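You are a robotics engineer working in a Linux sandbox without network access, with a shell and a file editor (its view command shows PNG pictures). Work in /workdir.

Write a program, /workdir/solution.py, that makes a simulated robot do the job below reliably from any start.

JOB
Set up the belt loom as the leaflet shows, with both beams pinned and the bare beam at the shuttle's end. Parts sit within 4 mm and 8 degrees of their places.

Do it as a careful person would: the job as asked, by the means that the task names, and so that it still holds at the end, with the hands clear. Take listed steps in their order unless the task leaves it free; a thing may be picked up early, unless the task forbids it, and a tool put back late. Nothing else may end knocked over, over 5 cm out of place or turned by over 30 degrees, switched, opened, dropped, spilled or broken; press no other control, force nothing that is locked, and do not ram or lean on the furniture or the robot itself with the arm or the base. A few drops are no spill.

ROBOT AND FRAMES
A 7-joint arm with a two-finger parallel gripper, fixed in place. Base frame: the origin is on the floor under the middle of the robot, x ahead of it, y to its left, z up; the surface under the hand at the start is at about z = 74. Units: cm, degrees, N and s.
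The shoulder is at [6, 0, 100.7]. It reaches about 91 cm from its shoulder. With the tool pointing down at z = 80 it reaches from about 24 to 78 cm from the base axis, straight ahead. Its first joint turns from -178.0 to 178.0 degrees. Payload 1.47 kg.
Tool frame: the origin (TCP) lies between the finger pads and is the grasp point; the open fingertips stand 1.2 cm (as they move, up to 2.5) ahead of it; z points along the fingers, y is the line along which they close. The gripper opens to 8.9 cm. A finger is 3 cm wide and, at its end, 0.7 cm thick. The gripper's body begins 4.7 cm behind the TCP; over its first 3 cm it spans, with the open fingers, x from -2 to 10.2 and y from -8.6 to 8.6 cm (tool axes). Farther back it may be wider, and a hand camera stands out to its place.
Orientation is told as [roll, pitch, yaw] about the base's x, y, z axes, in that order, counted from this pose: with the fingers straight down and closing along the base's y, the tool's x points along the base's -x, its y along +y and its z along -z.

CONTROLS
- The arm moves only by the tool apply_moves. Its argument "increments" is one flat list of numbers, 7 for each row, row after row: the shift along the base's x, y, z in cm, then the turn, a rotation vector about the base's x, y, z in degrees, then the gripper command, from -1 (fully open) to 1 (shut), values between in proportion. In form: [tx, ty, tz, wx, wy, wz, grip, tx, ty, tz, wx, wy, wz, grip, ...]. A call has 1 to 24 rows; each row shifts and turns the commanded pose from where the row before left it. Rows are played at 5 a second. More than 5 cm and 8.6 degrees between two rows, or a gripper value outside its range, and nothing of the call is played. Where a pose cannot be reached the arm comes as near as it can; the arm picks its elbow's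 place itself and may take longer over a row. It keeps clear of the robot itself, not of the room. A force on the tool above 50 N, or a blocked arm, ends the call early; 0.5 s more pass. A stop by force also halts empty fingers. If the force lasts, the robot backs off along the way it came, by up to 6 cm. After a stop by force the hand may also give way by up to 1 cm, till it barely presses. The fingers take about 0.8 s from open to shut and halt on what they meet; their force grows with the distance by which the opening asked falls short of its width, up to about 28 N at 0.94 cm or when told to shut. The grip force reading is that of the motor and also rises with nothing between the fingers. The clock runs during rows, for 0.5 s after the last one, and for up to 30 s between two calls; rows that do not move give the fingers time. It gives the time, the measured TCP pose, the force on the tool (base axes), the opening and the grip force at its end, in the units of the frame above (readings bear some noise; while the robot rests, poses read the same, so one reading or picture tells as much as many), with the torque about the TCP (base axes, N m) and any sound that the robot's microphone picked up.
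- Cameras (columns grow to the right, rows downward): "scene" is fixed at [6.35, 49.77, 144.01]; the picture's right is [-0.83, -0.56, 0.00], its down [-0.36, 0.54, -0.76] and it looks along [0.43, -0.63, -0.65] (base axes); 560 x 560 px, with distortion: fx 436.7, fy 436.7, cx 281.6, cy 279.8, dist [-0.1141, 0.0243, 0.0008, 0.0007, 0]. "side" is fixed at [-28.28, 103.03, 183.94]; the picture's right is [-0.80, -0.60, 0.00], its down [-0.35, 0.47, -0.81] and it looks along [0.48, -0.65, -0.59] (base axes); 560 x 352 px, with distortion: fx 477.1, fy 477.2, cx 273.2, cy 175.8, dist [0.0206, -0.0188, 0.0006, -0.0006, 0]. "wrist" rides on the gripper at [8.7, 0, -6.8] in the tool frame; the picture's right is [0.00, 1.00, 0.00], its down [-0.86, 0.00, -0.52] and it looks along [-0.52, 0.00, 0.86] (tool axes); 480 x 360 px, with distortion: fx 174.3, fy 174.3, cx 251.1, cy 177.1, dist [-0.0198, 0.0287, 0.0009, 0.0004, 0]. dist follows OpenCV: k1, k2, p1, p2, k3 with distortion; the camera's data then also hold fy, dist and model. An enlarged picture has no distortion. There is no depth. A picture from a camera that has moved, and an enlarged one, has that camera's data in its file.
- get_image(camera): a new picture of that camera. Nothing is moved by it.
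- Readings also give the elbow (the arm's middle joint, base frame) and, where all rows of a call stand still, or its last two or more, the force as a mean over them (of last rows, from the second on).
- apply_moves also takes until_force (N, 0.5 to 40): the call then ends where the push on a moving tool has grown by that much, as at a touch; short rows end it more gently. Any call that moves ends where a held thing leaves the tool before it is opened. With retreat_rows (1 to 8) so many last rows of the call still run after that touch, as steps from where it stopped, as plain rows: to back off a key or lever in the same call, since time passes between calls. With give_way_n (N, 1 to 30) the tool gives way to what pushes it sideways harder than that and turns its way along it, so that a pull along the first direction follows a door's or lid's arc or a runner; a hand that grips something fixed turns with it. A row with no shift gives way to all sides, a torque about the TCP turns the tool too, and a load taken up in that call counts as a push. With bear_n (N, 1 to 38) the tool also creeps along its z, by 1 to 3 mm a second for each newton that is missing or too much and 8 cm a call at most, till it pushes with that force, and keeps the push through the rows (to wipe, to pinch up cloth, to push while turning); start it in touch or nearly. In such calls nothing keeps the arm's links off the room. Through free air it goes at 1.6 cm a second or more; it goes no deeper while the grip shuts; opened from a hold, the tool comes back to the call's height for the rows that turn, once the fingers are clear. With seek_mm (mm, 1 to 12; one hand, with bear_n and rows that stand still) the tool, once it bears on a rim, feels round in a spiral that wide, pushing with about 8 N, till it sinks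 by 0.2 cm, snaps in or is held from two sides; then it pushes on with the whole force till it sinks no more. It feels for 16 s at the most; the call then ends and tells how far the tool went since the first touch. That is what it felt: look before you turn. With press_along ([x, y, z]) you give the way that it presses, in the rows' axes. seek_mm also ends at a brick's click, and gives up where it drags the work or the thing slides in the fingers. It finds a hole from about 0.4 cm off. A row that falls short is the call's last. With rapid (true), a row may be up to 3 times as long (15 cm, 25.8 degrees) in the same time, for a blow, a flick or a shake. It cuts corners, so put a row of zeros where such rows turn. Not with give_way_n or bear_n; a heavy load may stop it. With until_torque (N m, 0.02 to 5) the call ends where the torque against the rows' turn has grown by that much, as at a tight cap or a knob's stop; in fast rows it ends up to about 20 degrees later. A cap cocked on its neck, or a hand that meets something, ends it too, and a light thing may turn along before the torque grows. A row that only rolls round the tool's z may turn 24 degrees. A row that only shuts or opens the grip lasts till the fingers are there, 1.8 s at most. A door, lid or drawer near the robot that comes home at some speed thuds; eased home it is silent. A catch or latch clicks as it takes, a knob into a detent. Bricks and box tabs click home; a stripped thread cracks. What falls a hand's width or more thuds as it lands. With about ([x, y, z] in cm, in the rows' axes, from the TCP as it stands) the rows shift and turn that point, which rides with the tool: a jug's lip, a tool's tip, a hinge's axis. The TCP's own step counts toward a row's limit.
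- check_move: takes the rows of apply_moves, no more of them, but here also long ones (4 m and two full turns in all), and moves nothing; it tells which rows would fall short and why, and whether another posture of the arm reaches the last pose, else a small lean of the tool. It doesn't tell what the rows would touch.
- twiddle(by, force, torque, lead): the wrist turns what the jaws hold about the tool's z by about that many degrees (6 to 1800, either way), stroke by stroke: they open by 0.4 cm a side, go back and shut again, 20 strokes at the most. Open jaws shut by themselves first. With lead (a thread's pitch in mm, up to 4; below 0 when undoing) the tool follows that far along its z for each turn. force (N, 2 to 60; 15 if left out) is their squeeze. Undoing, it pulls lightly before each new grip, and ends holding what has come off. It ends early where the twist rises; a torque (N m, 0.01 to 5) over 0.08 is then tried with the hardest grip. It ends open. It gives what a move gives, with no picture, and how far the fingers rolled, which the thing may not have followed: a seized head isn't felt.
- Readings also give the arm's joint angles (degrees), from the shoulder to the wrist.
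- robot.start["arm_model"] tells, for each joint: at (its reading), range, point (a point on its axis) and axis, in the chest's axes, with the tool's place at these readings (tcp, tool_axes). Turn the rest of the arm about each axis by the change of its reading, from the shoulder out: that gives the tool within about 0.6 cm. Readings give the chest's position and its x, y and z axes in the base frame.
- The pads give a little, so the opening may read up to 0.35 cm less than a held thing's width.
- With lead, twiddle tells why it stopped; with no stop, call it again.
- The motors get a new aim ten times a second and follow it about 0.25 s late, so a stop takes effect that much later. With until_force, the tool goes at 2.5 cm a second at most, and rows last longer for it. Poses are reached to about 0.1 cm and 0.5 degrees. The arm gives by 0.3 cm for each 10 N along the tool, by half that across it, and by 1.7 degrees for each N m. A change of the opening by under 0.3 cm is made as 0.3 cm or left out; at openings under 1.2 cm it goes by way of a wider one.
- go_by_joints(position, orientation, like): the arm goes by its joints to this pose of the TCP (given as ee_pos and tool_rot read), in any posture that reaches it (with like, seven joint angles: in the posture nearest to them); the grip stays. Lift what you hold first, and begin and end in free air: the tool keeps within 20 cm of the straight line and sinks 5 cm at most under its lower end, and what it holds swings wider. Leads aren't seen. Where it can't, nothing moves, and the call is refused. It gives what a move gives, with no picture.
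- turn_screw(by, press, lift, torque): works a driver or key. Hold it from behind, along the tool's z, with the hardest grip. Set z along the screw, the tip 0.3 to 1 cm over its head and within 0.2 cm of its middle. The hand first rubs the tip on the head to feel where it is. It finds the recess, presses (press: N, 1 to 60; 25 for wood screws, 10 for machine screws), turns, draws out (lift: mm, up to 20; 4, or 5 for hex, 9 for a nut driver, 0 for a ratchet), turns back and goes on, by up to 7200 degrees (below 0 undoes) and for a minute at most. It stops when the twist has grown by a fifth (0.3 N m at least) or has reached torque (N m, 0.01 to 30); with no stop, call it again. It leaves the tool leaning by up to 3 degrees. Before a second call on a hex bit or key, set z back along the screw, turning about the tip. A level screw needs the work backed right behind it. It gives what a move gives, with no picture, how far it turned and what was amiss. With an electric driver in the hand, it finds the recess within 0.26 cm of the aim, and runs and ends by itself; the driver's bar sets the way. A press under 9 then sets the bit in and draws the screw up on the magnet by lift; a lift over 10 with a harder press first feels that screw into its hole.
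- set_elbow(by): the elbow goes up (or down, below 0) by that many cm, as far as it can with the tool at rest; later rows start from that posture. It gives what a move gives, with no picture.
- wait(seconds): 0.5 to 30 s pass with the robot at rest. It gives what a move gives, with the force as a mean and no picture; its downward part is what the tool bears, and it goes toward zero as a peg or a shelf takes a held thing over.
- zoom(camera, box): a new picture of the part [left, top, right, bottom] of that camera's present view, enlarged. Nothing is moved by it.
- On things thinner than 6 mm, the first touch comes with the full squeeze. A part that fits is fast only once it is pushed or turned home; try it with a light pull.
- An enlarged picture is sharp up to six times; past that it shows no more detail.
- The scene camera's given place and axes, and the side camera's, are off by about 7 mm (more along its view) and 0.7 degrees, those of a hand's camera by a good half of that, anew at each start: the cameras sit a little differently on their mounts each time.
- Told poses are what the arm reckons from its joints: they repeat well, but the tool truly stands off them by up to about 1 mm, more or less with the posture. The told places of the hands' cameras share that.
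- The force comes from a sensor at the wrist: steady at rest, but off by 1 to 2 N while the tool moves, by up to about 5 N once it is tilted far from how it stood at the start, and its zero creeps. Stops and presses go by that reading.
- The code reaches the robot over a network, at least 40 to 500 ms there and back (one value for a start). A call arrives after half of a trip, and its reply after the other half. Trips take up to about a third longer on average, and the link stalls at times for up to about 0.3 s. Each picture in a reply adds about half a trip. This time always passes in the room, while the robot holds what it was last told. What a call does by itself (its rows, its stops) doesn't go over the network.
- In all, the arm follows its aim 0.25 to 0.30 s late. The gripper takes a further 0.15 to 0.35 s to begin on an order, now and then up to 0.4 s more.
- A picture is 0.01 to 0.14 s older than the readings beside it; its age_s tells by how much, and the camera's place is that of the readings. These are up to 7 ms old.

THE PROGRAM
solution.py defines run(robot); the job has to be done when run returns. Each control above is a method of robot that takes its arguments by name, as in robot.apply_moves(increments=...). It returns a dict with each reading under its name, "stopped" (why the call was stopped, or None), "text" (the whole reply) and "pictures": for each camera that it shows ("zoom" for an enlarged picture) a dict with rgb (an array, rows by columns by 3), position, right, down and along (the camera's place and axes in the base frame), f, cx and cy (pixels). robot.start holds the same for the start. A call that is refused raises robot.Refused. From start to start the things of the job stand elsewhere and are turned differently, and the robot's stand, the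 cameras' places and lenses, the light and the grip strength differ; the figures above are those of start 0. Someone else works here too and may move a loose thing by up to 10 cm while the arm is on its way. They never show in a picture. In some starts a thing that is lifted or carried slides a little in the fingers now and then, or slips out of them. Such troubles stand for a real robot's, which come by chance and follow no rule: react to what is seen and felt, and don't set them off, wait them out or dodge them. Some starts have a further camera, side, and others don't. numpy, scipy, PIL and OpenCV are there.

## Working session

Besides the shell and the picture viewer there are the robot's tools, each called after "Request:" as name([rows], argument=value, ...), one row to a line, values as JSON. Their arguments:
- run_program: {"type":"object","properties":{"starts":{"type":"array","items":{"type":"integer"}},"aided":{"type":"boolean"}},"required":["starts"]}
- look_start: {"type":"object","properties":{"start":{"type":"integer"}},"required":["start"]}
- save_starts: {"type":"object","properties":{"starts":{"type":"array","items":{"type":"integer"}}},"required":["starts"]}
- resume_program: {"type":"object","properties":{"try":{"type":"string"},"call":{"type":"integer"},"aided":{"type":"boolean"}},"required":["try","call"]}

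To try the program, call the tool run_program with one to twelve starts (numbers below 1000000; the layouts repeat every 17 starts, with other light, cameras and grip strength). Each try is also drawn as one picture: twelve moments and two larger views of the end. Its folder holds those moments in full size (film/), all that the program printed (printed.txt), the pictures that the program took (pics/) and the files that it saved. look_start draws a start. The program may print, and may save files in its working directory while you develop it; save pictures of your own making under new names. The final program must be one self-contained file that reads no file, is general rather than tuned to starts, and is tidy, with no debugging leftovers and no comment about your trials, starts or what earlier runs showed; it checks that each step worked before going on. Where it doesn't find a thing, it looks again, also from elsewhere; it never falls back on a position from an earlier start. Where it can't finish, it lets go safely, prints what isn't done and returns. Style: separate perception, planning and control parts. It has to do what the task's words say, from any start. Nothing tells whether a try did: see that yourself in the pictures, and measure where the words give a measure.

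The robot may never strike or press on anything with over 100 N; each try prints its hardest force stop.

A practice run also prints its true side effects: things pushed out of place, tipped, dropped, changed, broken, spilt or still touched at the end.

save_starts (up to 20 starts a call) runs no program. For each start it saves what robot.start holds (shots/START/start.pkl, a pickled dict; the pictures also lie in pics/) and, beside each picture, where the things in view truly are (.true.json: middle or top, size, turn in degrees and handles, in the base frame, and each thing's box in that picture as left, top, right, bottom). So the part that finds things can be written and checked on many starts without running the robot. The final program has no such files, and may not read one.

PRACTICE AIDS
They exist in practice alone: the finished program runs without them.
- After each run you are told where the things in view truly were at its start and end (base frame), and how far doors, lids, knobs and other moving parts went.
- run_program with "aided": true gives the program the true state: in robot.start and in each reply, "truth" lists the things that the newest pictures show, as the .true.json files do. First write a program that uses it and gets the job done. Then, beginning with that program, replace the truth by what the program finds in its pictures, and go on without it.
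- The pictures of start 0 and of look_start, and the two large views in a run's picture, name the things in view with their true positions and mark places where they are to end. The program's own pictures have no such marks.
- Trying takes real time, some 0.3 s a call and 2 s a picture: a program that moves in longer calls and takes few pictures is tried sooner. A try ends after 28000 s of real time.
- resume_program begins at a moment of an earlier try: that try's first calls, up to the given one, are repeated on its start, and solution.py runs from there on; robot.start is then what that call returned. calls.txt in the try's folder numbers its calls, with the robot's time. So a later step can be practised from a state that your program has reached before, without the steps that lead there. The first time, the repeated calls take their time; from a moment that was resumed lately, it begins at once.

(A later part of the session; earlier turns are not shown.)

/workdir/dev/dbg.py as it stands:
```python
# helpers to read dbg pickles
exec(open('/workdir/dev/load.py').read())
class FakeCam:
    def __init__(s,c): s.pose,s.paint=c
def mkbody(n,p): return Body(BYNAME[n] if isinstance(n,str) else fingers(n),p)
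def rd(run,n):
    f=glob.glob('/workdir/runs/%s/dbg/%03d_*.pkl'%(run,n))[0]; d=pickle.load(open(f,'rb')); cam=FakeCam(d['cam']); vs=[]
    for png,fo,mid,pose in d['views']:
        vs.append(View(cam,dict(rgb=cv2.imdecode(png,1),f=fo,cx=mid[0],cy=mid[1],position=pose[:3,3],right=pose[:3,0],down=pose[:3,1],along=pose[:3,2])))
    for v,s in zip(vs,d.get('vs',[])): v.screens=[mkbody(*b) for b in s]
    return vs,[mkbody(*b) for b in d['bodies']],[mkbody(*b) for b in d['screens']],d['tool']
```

View /tmp/a.png

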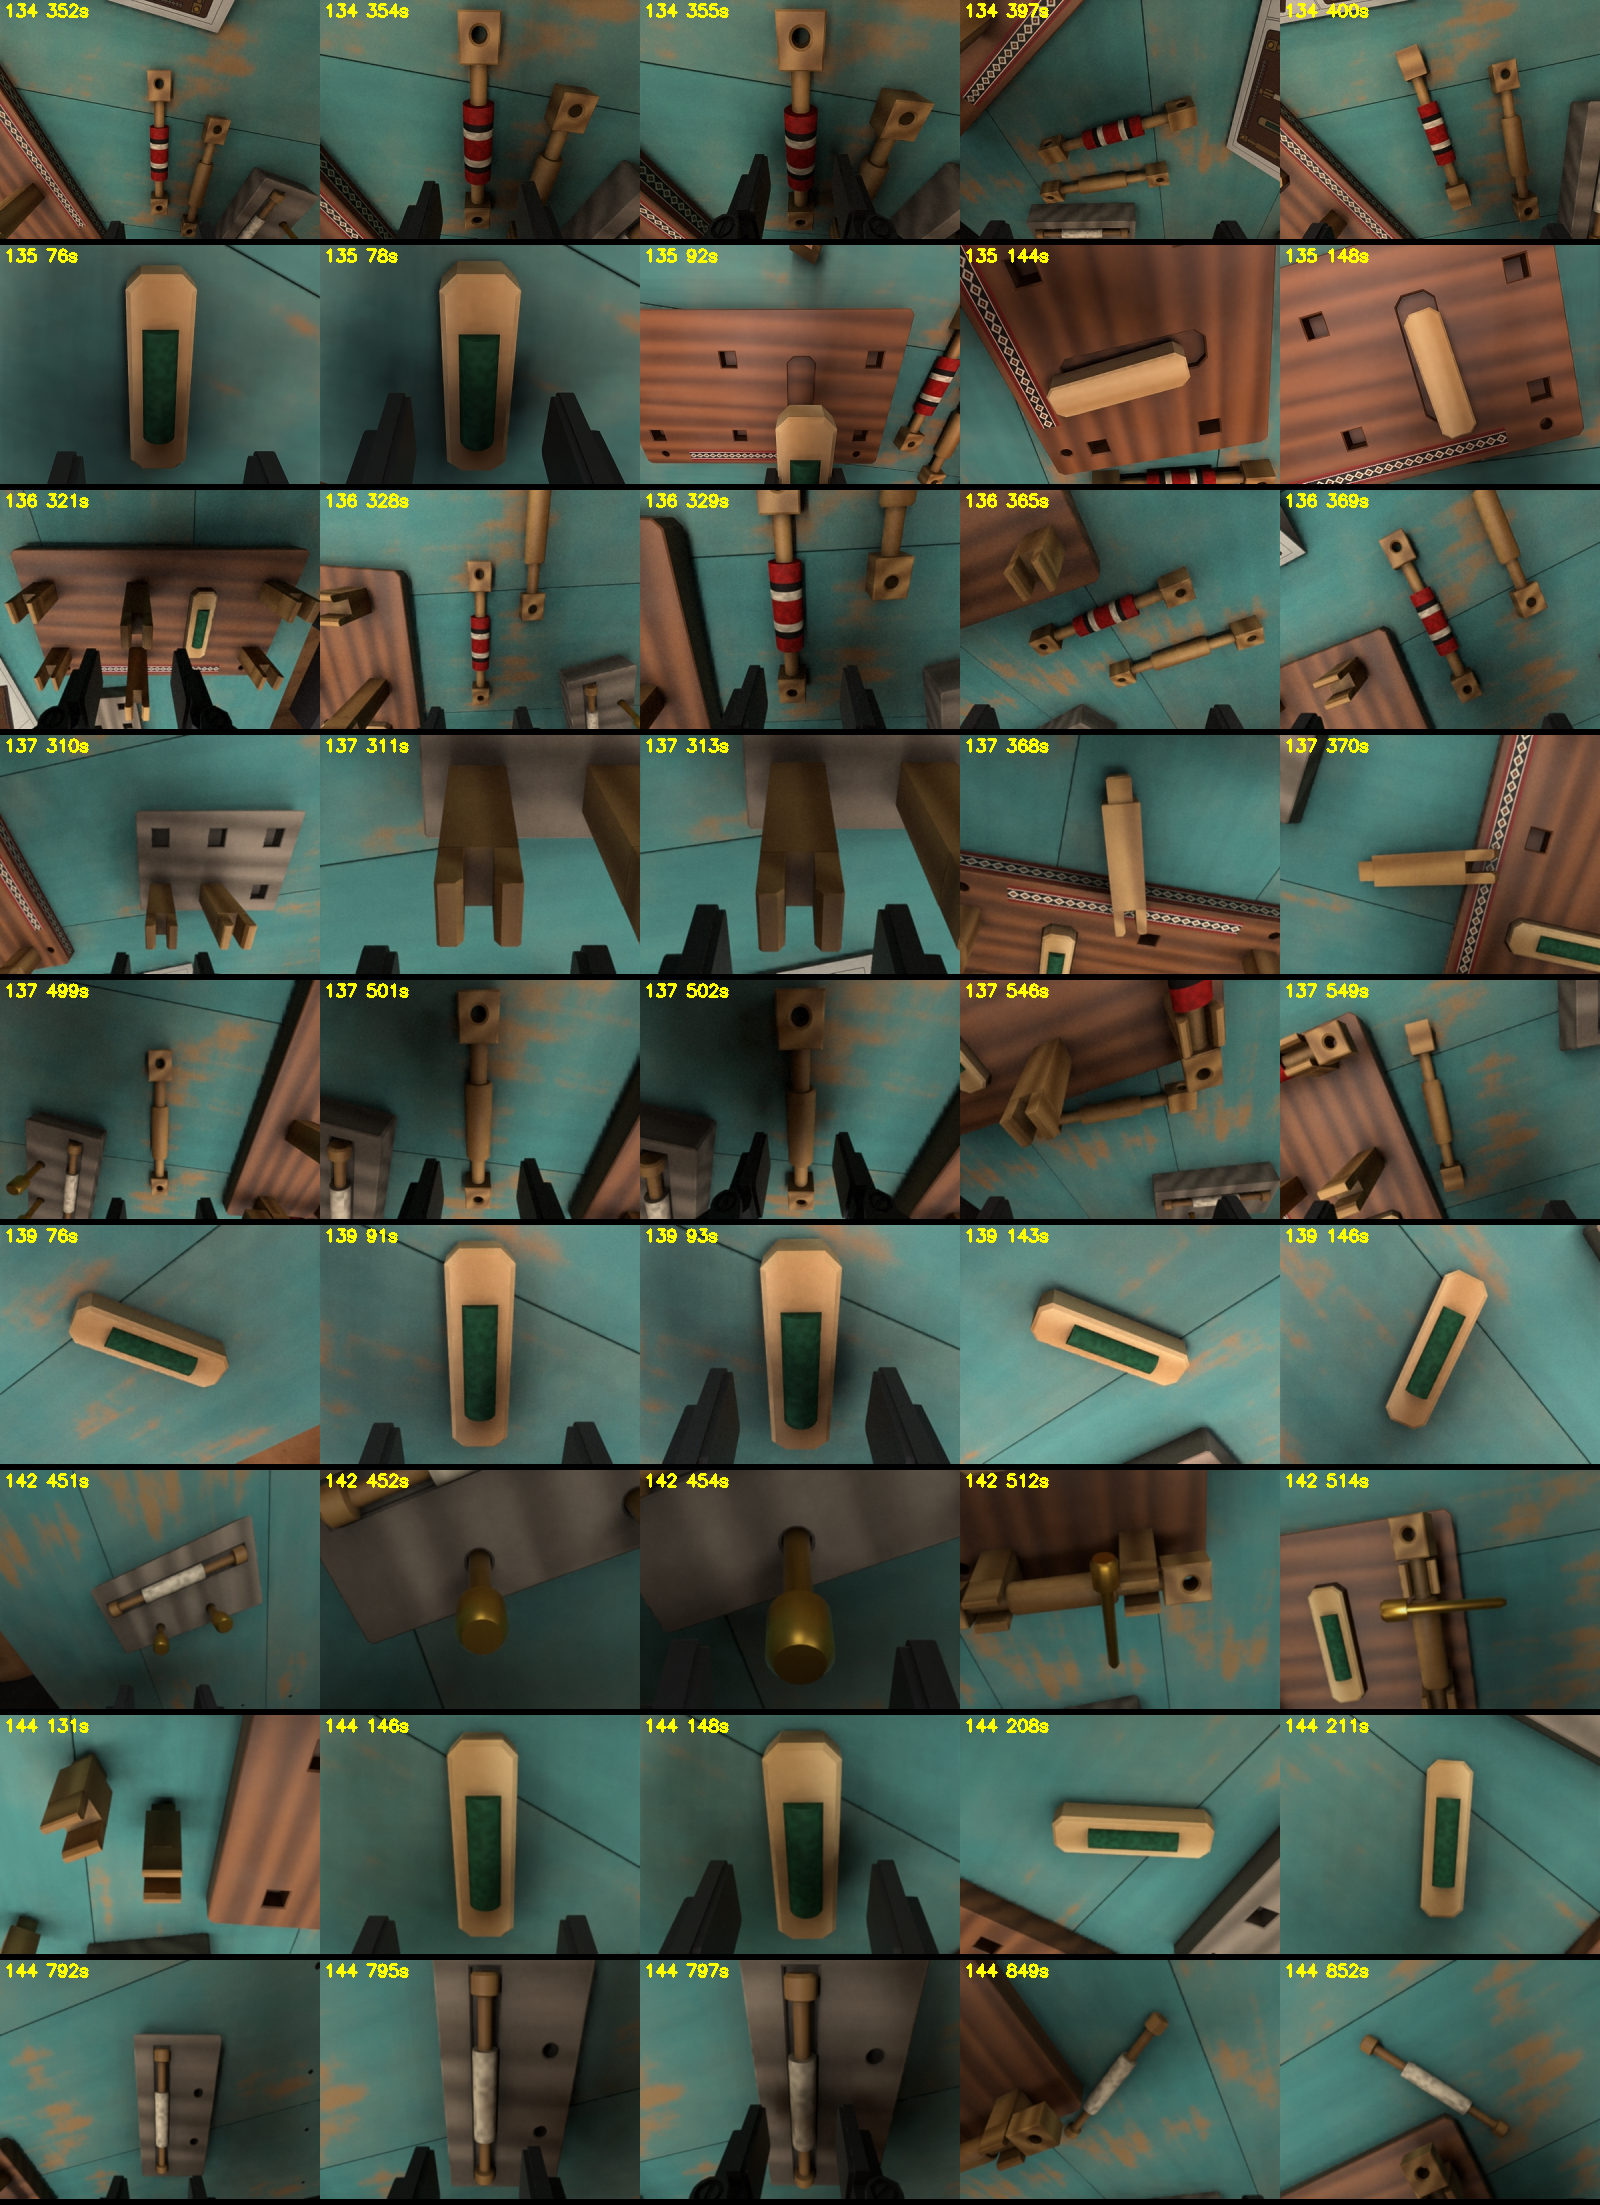

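View /workdir/runs/054_start145/film.png

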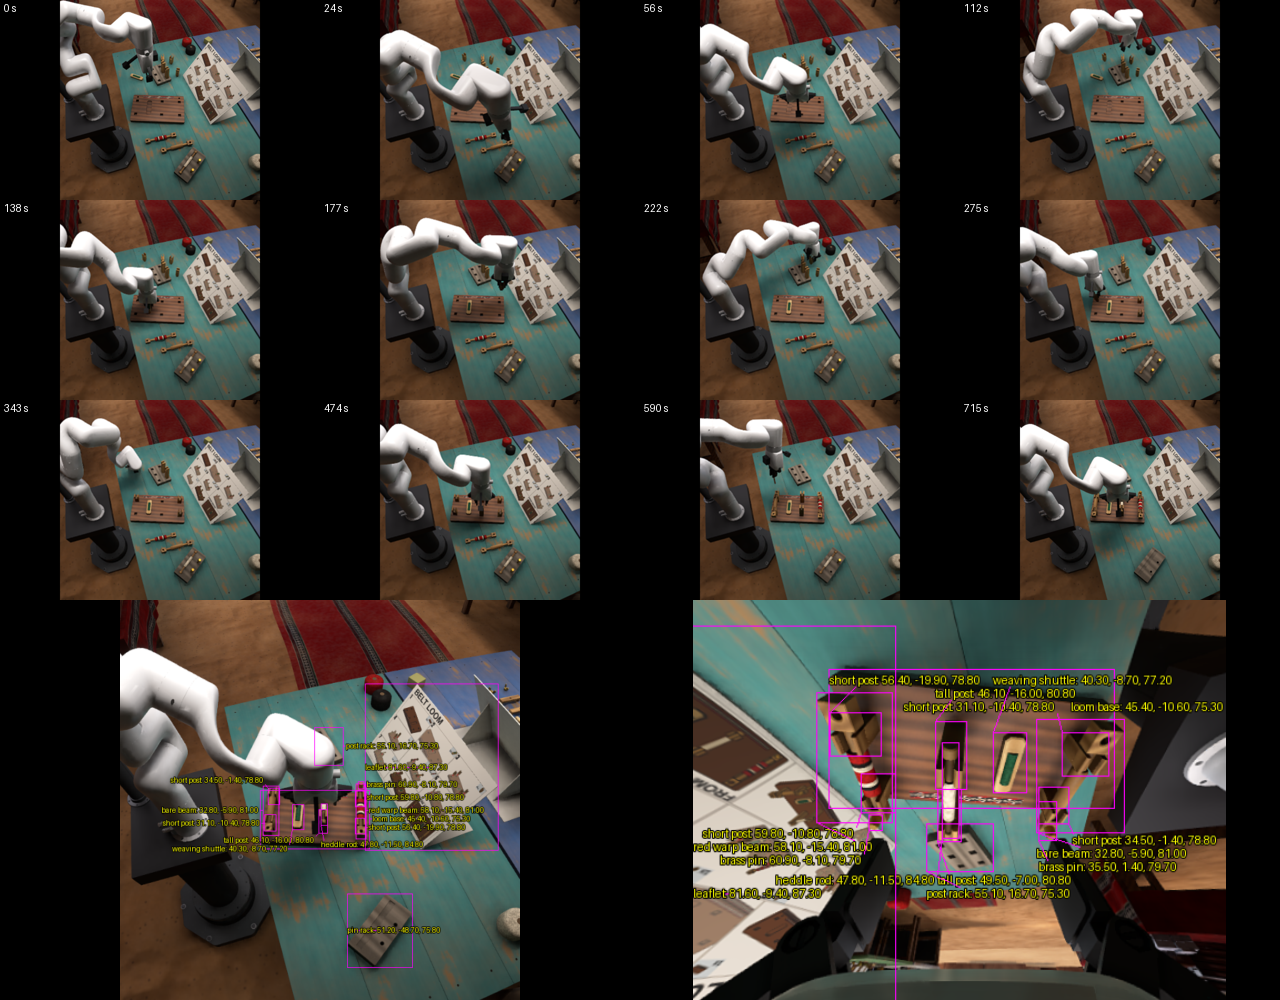

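```bash
cd /workdir && grep -n "^# Control" solution.py; sed -n '/^# Control/,$p' solution.py | head -460
```

```text
1736:# Control
# Control
# ======================================================================================

class Setback(Exception):
    """A step did not go as planned."""


class Arm:
    """Moves the tool and the fingers, and takes pictures with the hand camera."""

    FULL_OPENING = 8.88

    def __init__(self, robot):
        self.robot, self.reading = robot, robot.start
        self.linkage = Linkage(robot.start)
        self.grip = -1.0
        self.camera = Camera(robot.start['pictures']['wrist'], self.tool)

    @property
    def tool(self):
        turn = Rotation.from_euler('xyz', self.reading['tool_rot'], degrees=True)
        return frame(self.reading['ee_pos'], turn.as_rotvec(degrees=True)) @ FINGERS_DOWN

    @property
    def width(self):
        return round(self.reading['width'], 1)

    @property
    def hand(self):
        return Body(fingers(self.width), self.tool)

    def play(self, steps, **options):
        """Play rows of steps. Tells whether all of them ran."""
        for first in range(0, len(steps), 24):
            rows = [float(value) for step in steps[first:first + 24] for value in (*step, self.grip)]
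            self.reading = self.robot.apply_moves(increments=rows, **options)
            if self.reading['stopped']:
                return False
        return True

    def move(self, pose, pace=3.0, **options):
        """Go straight to a pose, at so many centimetres a row."""
        step = difference(pose, self.tool)
        count = int(max(length(step[:3]) / pace, length(step[3:]) / 7)) + 1
        return self.play([step / count] * count, **options)

    def settle(self, pose, tolerance=0.03):
        """Go to a pose, correcting for the friction in the joints until the tool stands over it."""
        for _ in range(8):
            self.move(pose, 0.5)
            if length(difference(pose, self.tool)[:2]) < tolerance:
                break

    def bear_down(self, **options):
        self.play(np.zeros((2, 6)), bear_n=7, press_along=[0, 0, -1], **options)

    def swing(self, pose, splits=3):
        """Go to a pose by the joints. Tells whether the tool got there.

        A way that is refused is halved. Its smallest pieces are gone straight, as the arm then
        steers its elbow round the robot's own body.
        """
        start, end = self.linkage.posture(self.tool), self.linkage.posture(pose)
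        if end is None:
            raise Setback('a pose is out of reach')
        turn = Rotation.from_matrix((pose @ FINGERS_DOWN.T)[:3, :3]).as_euler('xyz', degrees=True)
        try:
            self.reading = self.robot.go_by_joints(position=pose[:3, 3].tolist(), orientation=turn.tolist(),
                                                   like=end.tolist())
        except self.robot.Refused:
            if not splits or start is None:
                return self.move(pose, 1.5)
            halfway = self.linkage.forward((start + end) / 2)[0]
            return self.swing(halfway, splits - 1) and self.swing(pose, splits - 1)
        return not self.reading['stopped']

    def open_to(self, width):
        self.grip = float(np.clip(1 - 2 * width / self.FULL_OPENING, -1, 1))
        self.play([np.zeros(6)])

    def look(self, points=None):
        """A view of the points, or else of all that lies in front of the fingers."""
        if points is None:
            points = carry(self.tool, np.array([[16, -26, 26], [16, 26, 26], [-22, 0, 26]]))
        reply = self.robot.zoom(camera='wrist', box=self.camera.box_round(points, self.tool))
        return View(self.camera, reply['pictures']['zoom'], [self.hand])


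class Job:
    """Builds the loom part by part, checking each step and looking round afresh after a setback."""

    PATIENCE = 28
    SHIFTS = ((0, 0), (-0.08, 0), (0.08, 0), (-0.2, 0), (0.2, 0), (0, 0.1), (0, -0.1))

    def __init__(self, robot):
        self.arm, self.bench = Arm(robot), Bench()
        self.planner = Planner(self.arm.linkage, self.bench)
        self.troubles = (Setback, robot.Refused)
        self.surveys = self.fumbles = self.effort = 0
        self.unsure = True
        self.calibrated = self.just_surveyed = False
        self.held = self.grip = None

    # Getting about

    def carried(self):
        """The held part, at its present pose."""
        self.held.pose = self.arm.tool @ inverse(self.grip.pose)
        return self.held

    def load(self):
        """Points on the hand and on what it holds, in the tool's frame."""
        points = hand_points(self.arm.width)
        if self.held:
            points = np.vstack([points, carry(inverse(self.grip.pose), self.held.shape.skin[0])])
        return points

    def check_hold(self):
        if self.held and self.arm.width < self.grip.width - 0.6:
            name, self.held = self.held.kind.name, None
            raise Setback(f'the {name} slipped out of the fingers')

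    def insist(self, arrived):
        self.check_hold()
        if not arrived:
            raise Setback('the arm was stopped on its way')

    def reach(self, pose, pace, **options):
        """Go straight to a pose for work, making sure that the tool gets there."""
        self.insist(self.arm.move(pose, pace, **options))
        if apart(pose, self.arm.tool) > 1:
            self.planner.missed_poses.append(pose)
            raise Setback('the arm fell short of a pose')

    def cross(self, pose):
        """Go up, and across above everything to a place over the pose."""
        lifted, over = self.planner.route(self.arm.tool, pose, self.load())
        if apart(lifted, self.arm.tool) > 0.5:
            self.insist(self.arm.move(lifted))
        self.insist(self.arm.swing(over))

    def rise(self):
        self.arm.move(raised(self.arm.tool, np.clip(CRUISE + 5 - self.arm.tool[2, 3], 0, HOVER)), 1.5)

    # Looking

    def look_at(self, *bodies):
        return self.arm.look(np.vstack([body.corners for body in bodies]))

    def views_from(self, poses, points=None):
        if not self.held:
            self.arm.open_to(self.arm.FULL_OPENING)
        views = []
        for pose in poses:
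            self.cross(pose)
            if apart(pose, self.arm.tool) > 1:
                self.insist(self.arm.move(pose))
            views.append(self.arm.look(points))
            if self.held:
                views[-1].ignore(Body(self.held.kind, self.carried().pose))
        return views

    def loom_views(self):
        base = self.bench.base
        return self.views_from(self.planner.viewpoints(base.centre + 3 * UP, self.load()),
                               np.vstack([base.corners, base.corners + 6 * UP]))

    def views_round(self, spot, reach):
        return self.views_from(self.planner.viewpoints(spot, self.load()),
                               spot + reach * np.vstack([np.eye(3), -np.eye(3)]))

    def search(self, views, spot, reach):
        for lead in self.bench.search(views, self.held, spot, reach) if views else ():
            close_views = self.views_round(lead.centre, lead.shape.radius + 3)
            if close_views:
                self.bench.examine(lead, close_views)

    def survey(self):
        """Look over the whole table; then, while a part is missing, closely at one patch after another."""
        views = self.views_from(survey_poses(self.surveys))
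        self.surveys += 1
        if not self.calibrated and self.bench.calibrate(views):
            self.calibrated = self.bench.calibrate(self.loom_views() + views)
        if self.calibrated:
            self.bench.review(views)
            self.search(views, np.zeros(3), 100)
        if not self.bench.all(BASE):
            raise Setback('the base was not found')
        for spot in self.bench.patches(21):
            if not set(self.bench.missing(self.held)) & set(PARTS):
                break
            self.effort += 0.3
            views = self.views_round(spot, 17)
            self.search(views, spot, 18)
        self.just_surveyed = True

    def approach(self, pose, height):
        """Go to a height over the pose, if a look from above shows nothing new round it."""
        self.cross(raised(pose, height))
        surveyed, self.just_surveyed = self.just_surveyed, False
        if not surveyed:
            spot = pose[:3, 3] * (1 - UP) + TABLE_TOP * UP
            view = self.arm.look(spot + np.c_[circle(14), np.zeros(24)])
            if self.held:
                view.ignore(self.carried())
            if self.bench.stranger_near(spot, view):
                raise Setback('something on the table has been moved')
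        self.reach(raised(pose, height), 2.0)

    # Picking

    def close_in(self, plan):
        """Come down over the part, looking on the way. Gives the pose to grip it at, if the plan holds."""
        part, grip = plan.part, plan.grip
        planned, loose = part.pose @ grip.pose, part in self.bench.loose()
        tips = carry(planned, hand_points(self.arm.width))[:, 2].min()
        above = min(part.corners[:, 2].max() + 0.8 - tips, HOVER - 1)
        for height, options in ((above, {'pace': 1.5}), (0.5, {'pace': 0.5, 'until_force': 5})):
            if not self.bench.inspect(part, part.pose @ part.kind.lookalikes, [self.look_at(part)]):
                self.bench.refute(part)
                raise Setback(f'the {part.kind.name} is not where it was seen')
            part.pose = part.kind.twin_nearest(part.pose, planned @ inverse(grip.pose))
            tool = part.pose @ grip.pose
            if apart(tool, planned) > 1.2 or (loose and part in self.bench.fitted()):
                return None
            self.reach(raised(tool, height), **options)
        return tool

    def pick(self, plan):
        """Take up the plan's part. Tells whether it did; if not, the part lies otherwise than it seemed."""
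        part, grip = plan.part, plan.grip
        self.arm.open_to(grip.width + plan.pick_slack)
        self.approach(part.pose @ grip.pose, HOVER)
        self.planner.failed_styles[grip.style] += 1
        tool = self.close_in(plan)
        if tool is None:
            self.rise()
            return False
        self.arm.settle(raised(tool, 0.5), 0.08)
        if not self.arm.move(tool, 0.15, until_force=4):
            self.arm.move(raised(self.arm.tool, 0.08))
        self.arm.open_to(0)
        if abs(self.arm.width - grip.width) > 0.4:
            self.arm.open_to(max(self.arm.width, grip.width) + plan.pick_slack)
            self.bench.refute(part)
            raise Setback(f'the fingers did not get the {part.kind.name}')
        self.bench.take(part)
        miss = (inverse(tool) @ self.arm.tool)[:3, 3]
        self.held, self.grip = part, grip._replace(pose=grip.pose @ frame(miss * (1, 0, 1)))
        self.fumbles = 0
        self.planner.failed_styles.clear()
        self.insist(self.arm.move(frame(lift_off(part)) @ self.arm.tool, 0.7))
        return True

    def drag(self, plan):
        """Press lightly on a part with the shut fingertips, and draw it along."""
        self.arm.open_to(0)
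        self.approach(plan.tool, HOVER)
        self.bench.refute(plan.part)
        self.reach(raised(plan.tool, 0.8), 0.7, until_force=4)
        self.arm.settle(raised(plan.tool, 0.8), 0.08)
        if not self.arm.move(raised(plan.tool, -0.7), 0.15, until_force=2):
            self.arm.play([np.r_[plan.shift / 10, 0, 0, 0]] * 10, bear_n=4, press_along=[0, 0, -1])
        self.unsure = True

    # Placing

    def beam_under(self, pin_seat):
        """The beam that a pin goes through, and its berth."""
        berth = min((berth for berth in LOOM if berth.kind in BEAMS),
                    key=lambda berth: length((self.bench.base.pose @ berth.pose - pin_seat)[:3, 3]))
        if not self.bench.occupant(berth):
            raise Setback(f'the {berth.kind.name} is out of its place')
        return self.bench.occupant(berth), berth

    def sight(self, plan):
        """Fit the loom and the held part in the same views.

        Gives two poses of the tool: the one over which the part enters, and the one that seats it.
        """
        part, goal = self.carried(), plan.goal
        views = [self.arm.look(np.vstack([part.corners + UP, part.corners - 2 * UP]))]
        if not fit_held(part, views[0], self.arm.hand):
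            raise Setback(f'the {part.kind.name} cannot be made out between the fingers')
        self.grip = self.grip._replace(pose=inverse(part.pose) @ self.arm.tool)
        offset = np.zeros(3)
        if plan.berth:
            views.append(self.look_at(self.bench.base))
            if not self.bench.refit_base(views, [part]):
                raise Setback('the base is no longer where it was')
            goal = self.bench.seat(plan.berth, goal)
        if plan.berth and part.kind is PIN:
            if not self.bench.inspect_seated(*self.beam_under(goal), views, [part]):
                raise Setback('a beam is out of its slots')
            beam, _ = self.beam_under(goal)
            offset = min((carry(beam.pose, np.array([0, y, 1.2])) - goal[:3, 3] for y in (-7.8, 7.8)), key=length)
        return frame(offset * (1 - UP)) @ goal @ self.grip.pose, goal @ self.grip.pose

    def beam_tipped(self, plan):
        """Whether the pin has pushed the beam's end down instead of entering its hole."""
        beam, berth = self.beam_under(plan.goal)
        return not self.bench.inspect_seated(beam, berth, [self.look_at(beam)], [self.carried()])

    def press_in(self, home, entry):
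        """Bear lightly on a post for as long as it sinks; where it sticks, feel round for its socket."""
        stalls = 0
        for _ in range(7):
            height = self.arm.tool[2, 3]
            if stalls > 1 or not home < height < home + entry:
                break
            self.arm.bear_down(**({'seek_mm': 3} if stalls else {}))
            self.check_hold()
            stalls = stalls + 1 if self.arm.tool[2, 3] > height - 0.15 else 0

    def lower(self, plan, entering, seated):
        """Lower the held part into its berth by feel. Tells whether it went in."""
        arm, kind = self.arm, self.held.kind
        entry, lowest = HANDLING[kind].entry, raised(seated, plan.drop)
        home = lowest[2, 3] + PLAY[kind][2]
        arm.settle(raised(entering, entry + 0.25))
        going = arm.move(raised(entering, entry - 0.35), 0.12, until_force=8)
        if going and kind is PIN:
            going = not self.beam_tipped(plan) and arm.move(raised(seated, entry - 1.5), 0.2, until_force=8)
        if going:
            arm.move(raised(lowest, -0.15), 0.25, until_force=6)
        self.check_hold()
        if kind in POSTS:
            self.press_in(home, entry)
        return arm.tool[2, 3] < home

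    def insert(self, plan, entering):
        """Try until the part goes in: each miss is followed by a try where the chamfer pushed it to."""
        handling = HANDLING[self.held.kind]
        for x, y in self.SHIFTS:
            offset = self.arm.tool[:3, :2] @ (x + handling.aim, y) * (1 - UP)
            for _ in range(2):
                self.reach(raised(entering, handling.entry + 0.8), 0.7)
                entering, seated = self.sight(plan)
                if self.lower(plan, frame(offset) @ entering, frame(offset) @ seated):
                    return
                offset = np.clip(difference(self.arm.tool, entering)[:3], -0.3, 0.3) * (1 - UP)
        raise Setback(f'the {self.held.kind.name} does not go in')

    def let_go(self, slack):
        self.bench.bodies.append(self.carried())
        self.held = None
        self.arm.open_to(self.grip.width + slack)
        self.arm.move(raised(self.arm.tool, HOVER), 1.5)

    def set_aside(self):
        """Put the held part down by feel alone, on bare table if that can be reached."""
        goal = self.planner.blind_goal()
        with contextlib.suppress(*self.troubles):
            self.cross(raised(goal, 2 * self.held.shape.radius))
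        if self.held:
            self.arm.move(raised(self.arm.tool, goal[2, 3] - self.arm.tool[2, 3]), 0.5, until_force=4)
            self.let_go(3.0)

    def check(self, plan):
        """Look where the part has come to rest; from three sides if that does not seem to be its berth."""
        part, berth = plan.part, plan.berth
        views = [self.look_at(part)]
        if berth:
            views.append(self.look_at(self.bench.base))
            seen = self.bench.refit_base(views) and self.bench.inspect_seated(part, berth, views)
            if not seen or self.bench.occupant(berth) is not part:
                seen = self.bench.inspect_seated(part, berth, self.views_round(part.centre, part.shape.radius + 3))
        else:
            seen = self.bench.inspect(part, [plan.goal, part.pose], views)
        if not seen:
            self.bench.bodies.remove(part)
            raise Setback(f'the {part.kind.name} is not where it was put')

    def place(self, plan):
        """Put the held part in its place, unless it has slid so far that a new plan is needed."""
        planned = plan.goal @ self.grip.pose
        self.approach(planned, 3.5 + (HANDLING[self.held.kind].entry if plan.berth else 0))
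        entering, seated = self.sight(plan)
        if apart(seated, planned) > 0.6:
            return
        if plan.berth:
            self.insert(plan, entering)
        else:
            self.reach(raised(seated, 0.6), 0.5, until_force=6)
            self.arm.move(raised(seated, -0.3), 0.12, until_force=3)
        self.let_go(plan.place_slack)
        self.check(plan)

    # The whole job

    def step(self):
        if self.held:
            plan = self.planner.onward(self.carried(), self.grip)
        else:
            plan = self.planner.next_move(self.fumbles)
        if plan is NO_PLAN:
            for part in itertools.filterfalse(self.bench.berthed, self.bench.loose()) if not self.held else ():
                self.bench.refute(part)
            raise Setback(f'no way was found to fit the {self.planner.due_berths()[0].kind.name}')
        if isinstance(plan, Drag):
            self.drag(plan)
        elif self.held or self.pick(plan):
            self.place(plan)

    def confirm(self):
        """Look at the finished loom from three sides. Tells whether every part is in its place."""
        views = self.loom_views()
        if not self.bench.refit_base(views):
            raise Setback('the base is no longer where it was')
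        for berth in LOOM:
            part = self.bench.occupant(berth)
            if part and not self.bench.inspect_seated(part, berth, views):
                self.bench.bodies.remove(part)
                raise Setback(f'a {part.kind.name} is out of its place')
        return not self.bench.open_berths()

    def take_stock(self):
        """Get clear and look round. A part that would not go in twice is put down, to be taken anew."""
        self.rise()
        self.fumbles += 1
        if self.held and self.fumbles > 2:
            self.set_aside()
        self.survey()
        self.unsure = False

    def work(self):
        """Build the loom. Raises the last setback if no headway is made for too long."""
        best, last = 0, Setback('no headway was made')
        while self.effort < self.PATIENCE:
            self.effort += 1
            try:
                if self.unsure:
                    self.take_stock()
                if self.held or self.bench.open_berths():
                    self.step()
                elif self.confirm():
                    return
            except self.troubles as trouble:
                self.unsure, last = True, trouble
            if len(self.bench.fitted()) > best:
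                best, self.effort = len(self.bench.fitted()), 0
        raise last

    def give_up(self, reason):
        """Put down what is held, get clear and tell what is not done."""
        undone = Counter(berth.kind.name for berth in self.bench.open_berths())
        with contextlib.suppress(*self.troubles):
            self.rise()
            if self.held:
                self.set_aside()
        print(f'The loom is not finished ({reason}). Not seen in place:',
              ', '.join(f'{count} x {name}' for name, count in undone.items()) or 'the last check failed')


def run(robot):
    job = Job(robot)
    try:
        job.work()
    except Exception as trouble:
        job.give_up(trouble)
```

```bash
cd /workdir && awk '$2>=320 && $2<=338' runs/054_start136/calls.txt; ls runs/054_start136 runs/054_start136/film; cat dev/rp.py | head -30; ls runs/054_start136/pics | wc -l; ls runs/054_start136/pics | sed 's/^[0-9]*_//' | sort | uniq -c
```

```text
242 321.2 s apply_moves
243 321.3 s zoom
244 321.4 s zoom
245 323.7 s apply_moves
246 324.6 s apply_moves
247 327.5 s go_by_joints
248 327.6 s zoom
249 329.3 s apply_moves
250 329.4 s zoom
251 331.2 s apply_moves
252 332.7 s apply_moves
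253 333.6 s apply_moves
254 336.2 s go_by_joints
255 336.3 s zoom
256 338.0 s go_by_joints
runs/054_start136:
calls.txt
film
film.png
pics
printed.txt
solution.py

runs/054_start136/film:
00_0s.png
01_24s.png
02_67s.png
03_94s.png
04_121s.png
05_153s.png
06_195s.png
07_242s.png
08_302s.png
09_398s.png
10_491s.png
11_601s.png
# replay helpers for final-build runs (pics only)
exec(open('/workdir/dev/dbg.py').read())
import json
def loadrun(run,camrun=None):
    d='/workdir/runs/'+run
    calls=[l.split() for l in open(d+'/calls.txt')]
    ts=[float(c[1]) for c in calls if c[3]=='zoom']; fs=sorted(glob.glob(d+'/pics/*_zoom.png'))
    def pic(f):
        p=json.load(open(f[:-3]+'json')); p['rgb']=np.ascontiguousarray(cv2.imread(f)[...,::-1]); return p
    w=pic(d+'/pics/000_wrist.png')
    cam=Camera(w,np.eye(4))
    if camrun:
        f=sorted(glob.glob('/workdir/runs/%s/dbg/*_sight.pkl'%camrun))[0]; k=pickle.load(open(f,'rb')); cam.pose,cam.paint=k['cam']
        cam.mount=inverse(k['tool'])@k['views'][0][3]
    def view(i,width=None):
        v=View(cam,pic(fs[i])); tool=v.pose@inverse(cam.mount)
        if width: v.screens=[Body(fingers(width),tool)]
        return v,tool
    return ts,view,cam
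304
      1 scene.json
      1 scene.png
      1 side.json
      1 side.png
      1 wrist.json
      1 wrist.png
    149 zoom.json
    149 zoom.png
```

```bash
cd /workdir && python3 - <<'EOF'
import glob,cv2,numpy as np
ims=[]
for d in sorted(glob.glob('runs/054_*')):
    p=sorted(glob.glob(d+'/pics/*_zoom.png'))[-1]
    im=cv2.imread(p); s=min(480/im.shape[1],360/im.shape[0]); im=cv2.resize(im,None,fx=s,fy=s,interpolation=cv2.INTER_AREA)
    c=np.zeros((360,480,3),np.uint8); c[:im.shape[0],:im.shape[1]]=im
    cv2.putText(c,d[-3:],(4,20),0,.7,(0,255,255),2); ims.append(c)
cv2.imwrite('/tmp/ends054.png',np.vstack([np.hstack(ims[i:i+4]) for i in range(0,12,4)]))
EOF
```

```text
(no output)
```

View /tmp/ends054.png

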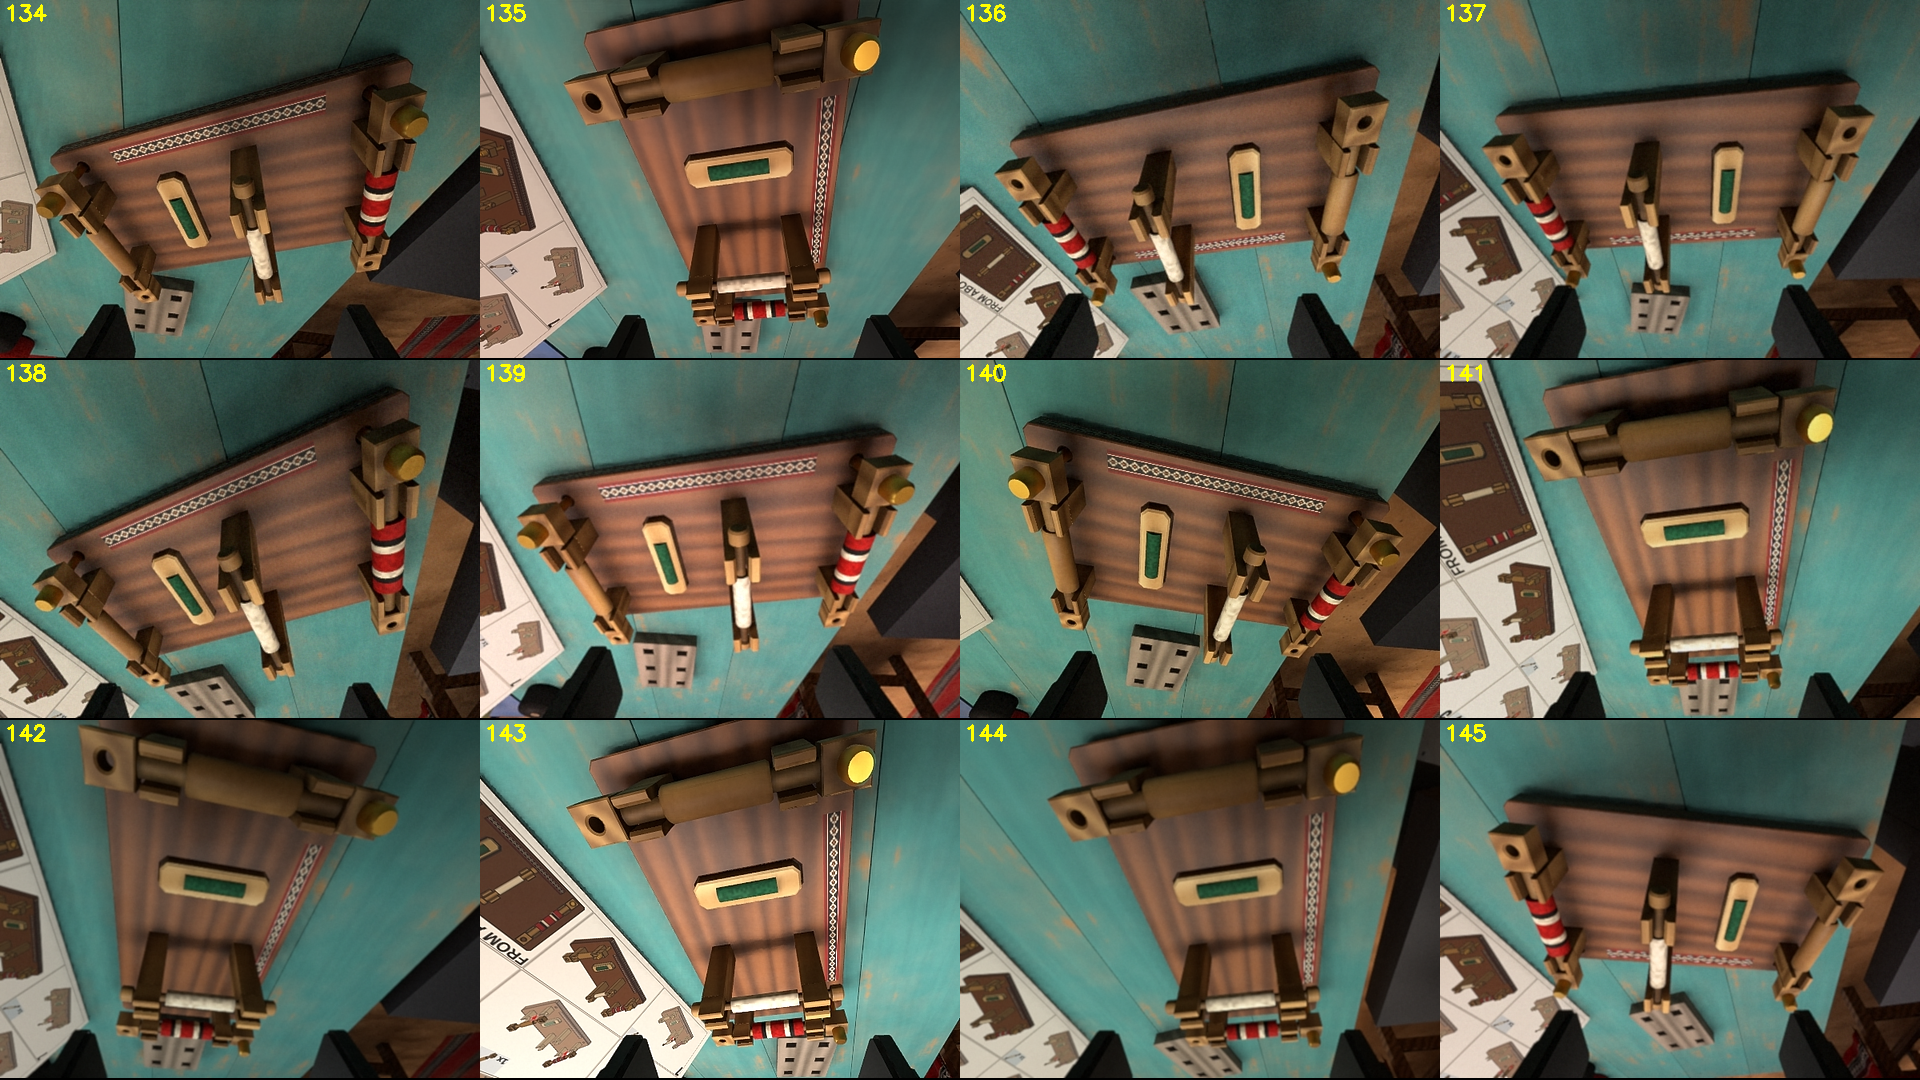

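```bash
cd /workdir && cmp solution.py runs/054_start136/solution.py && echo same; grep -n -i "truth\|open(\|pickle\|imwrite\|imread\|print(\|sleep\|trial\|debug\|todo" solution.py; grep -n -i "start [0-9]\|starts\b\|earlier" solution.py; python3 - <<'EOF'
import ast,re
s=open('/workdir/solution.py').read(); t=ast.parse(s)
names=[n.name for n in ast.walk(t) if isinstance(n,(ast.FunctionDef,ast.ClassDef))]
print('unused:',[n for n in set(names) if not n.startswith('__') and len(re.findall(r'\b'+n+r'\b',s))<2])
EOF
```

```text
same
2186:        print(f'The loom is not finished ({reason}). Not seen in place:',
unused: ['run']
```

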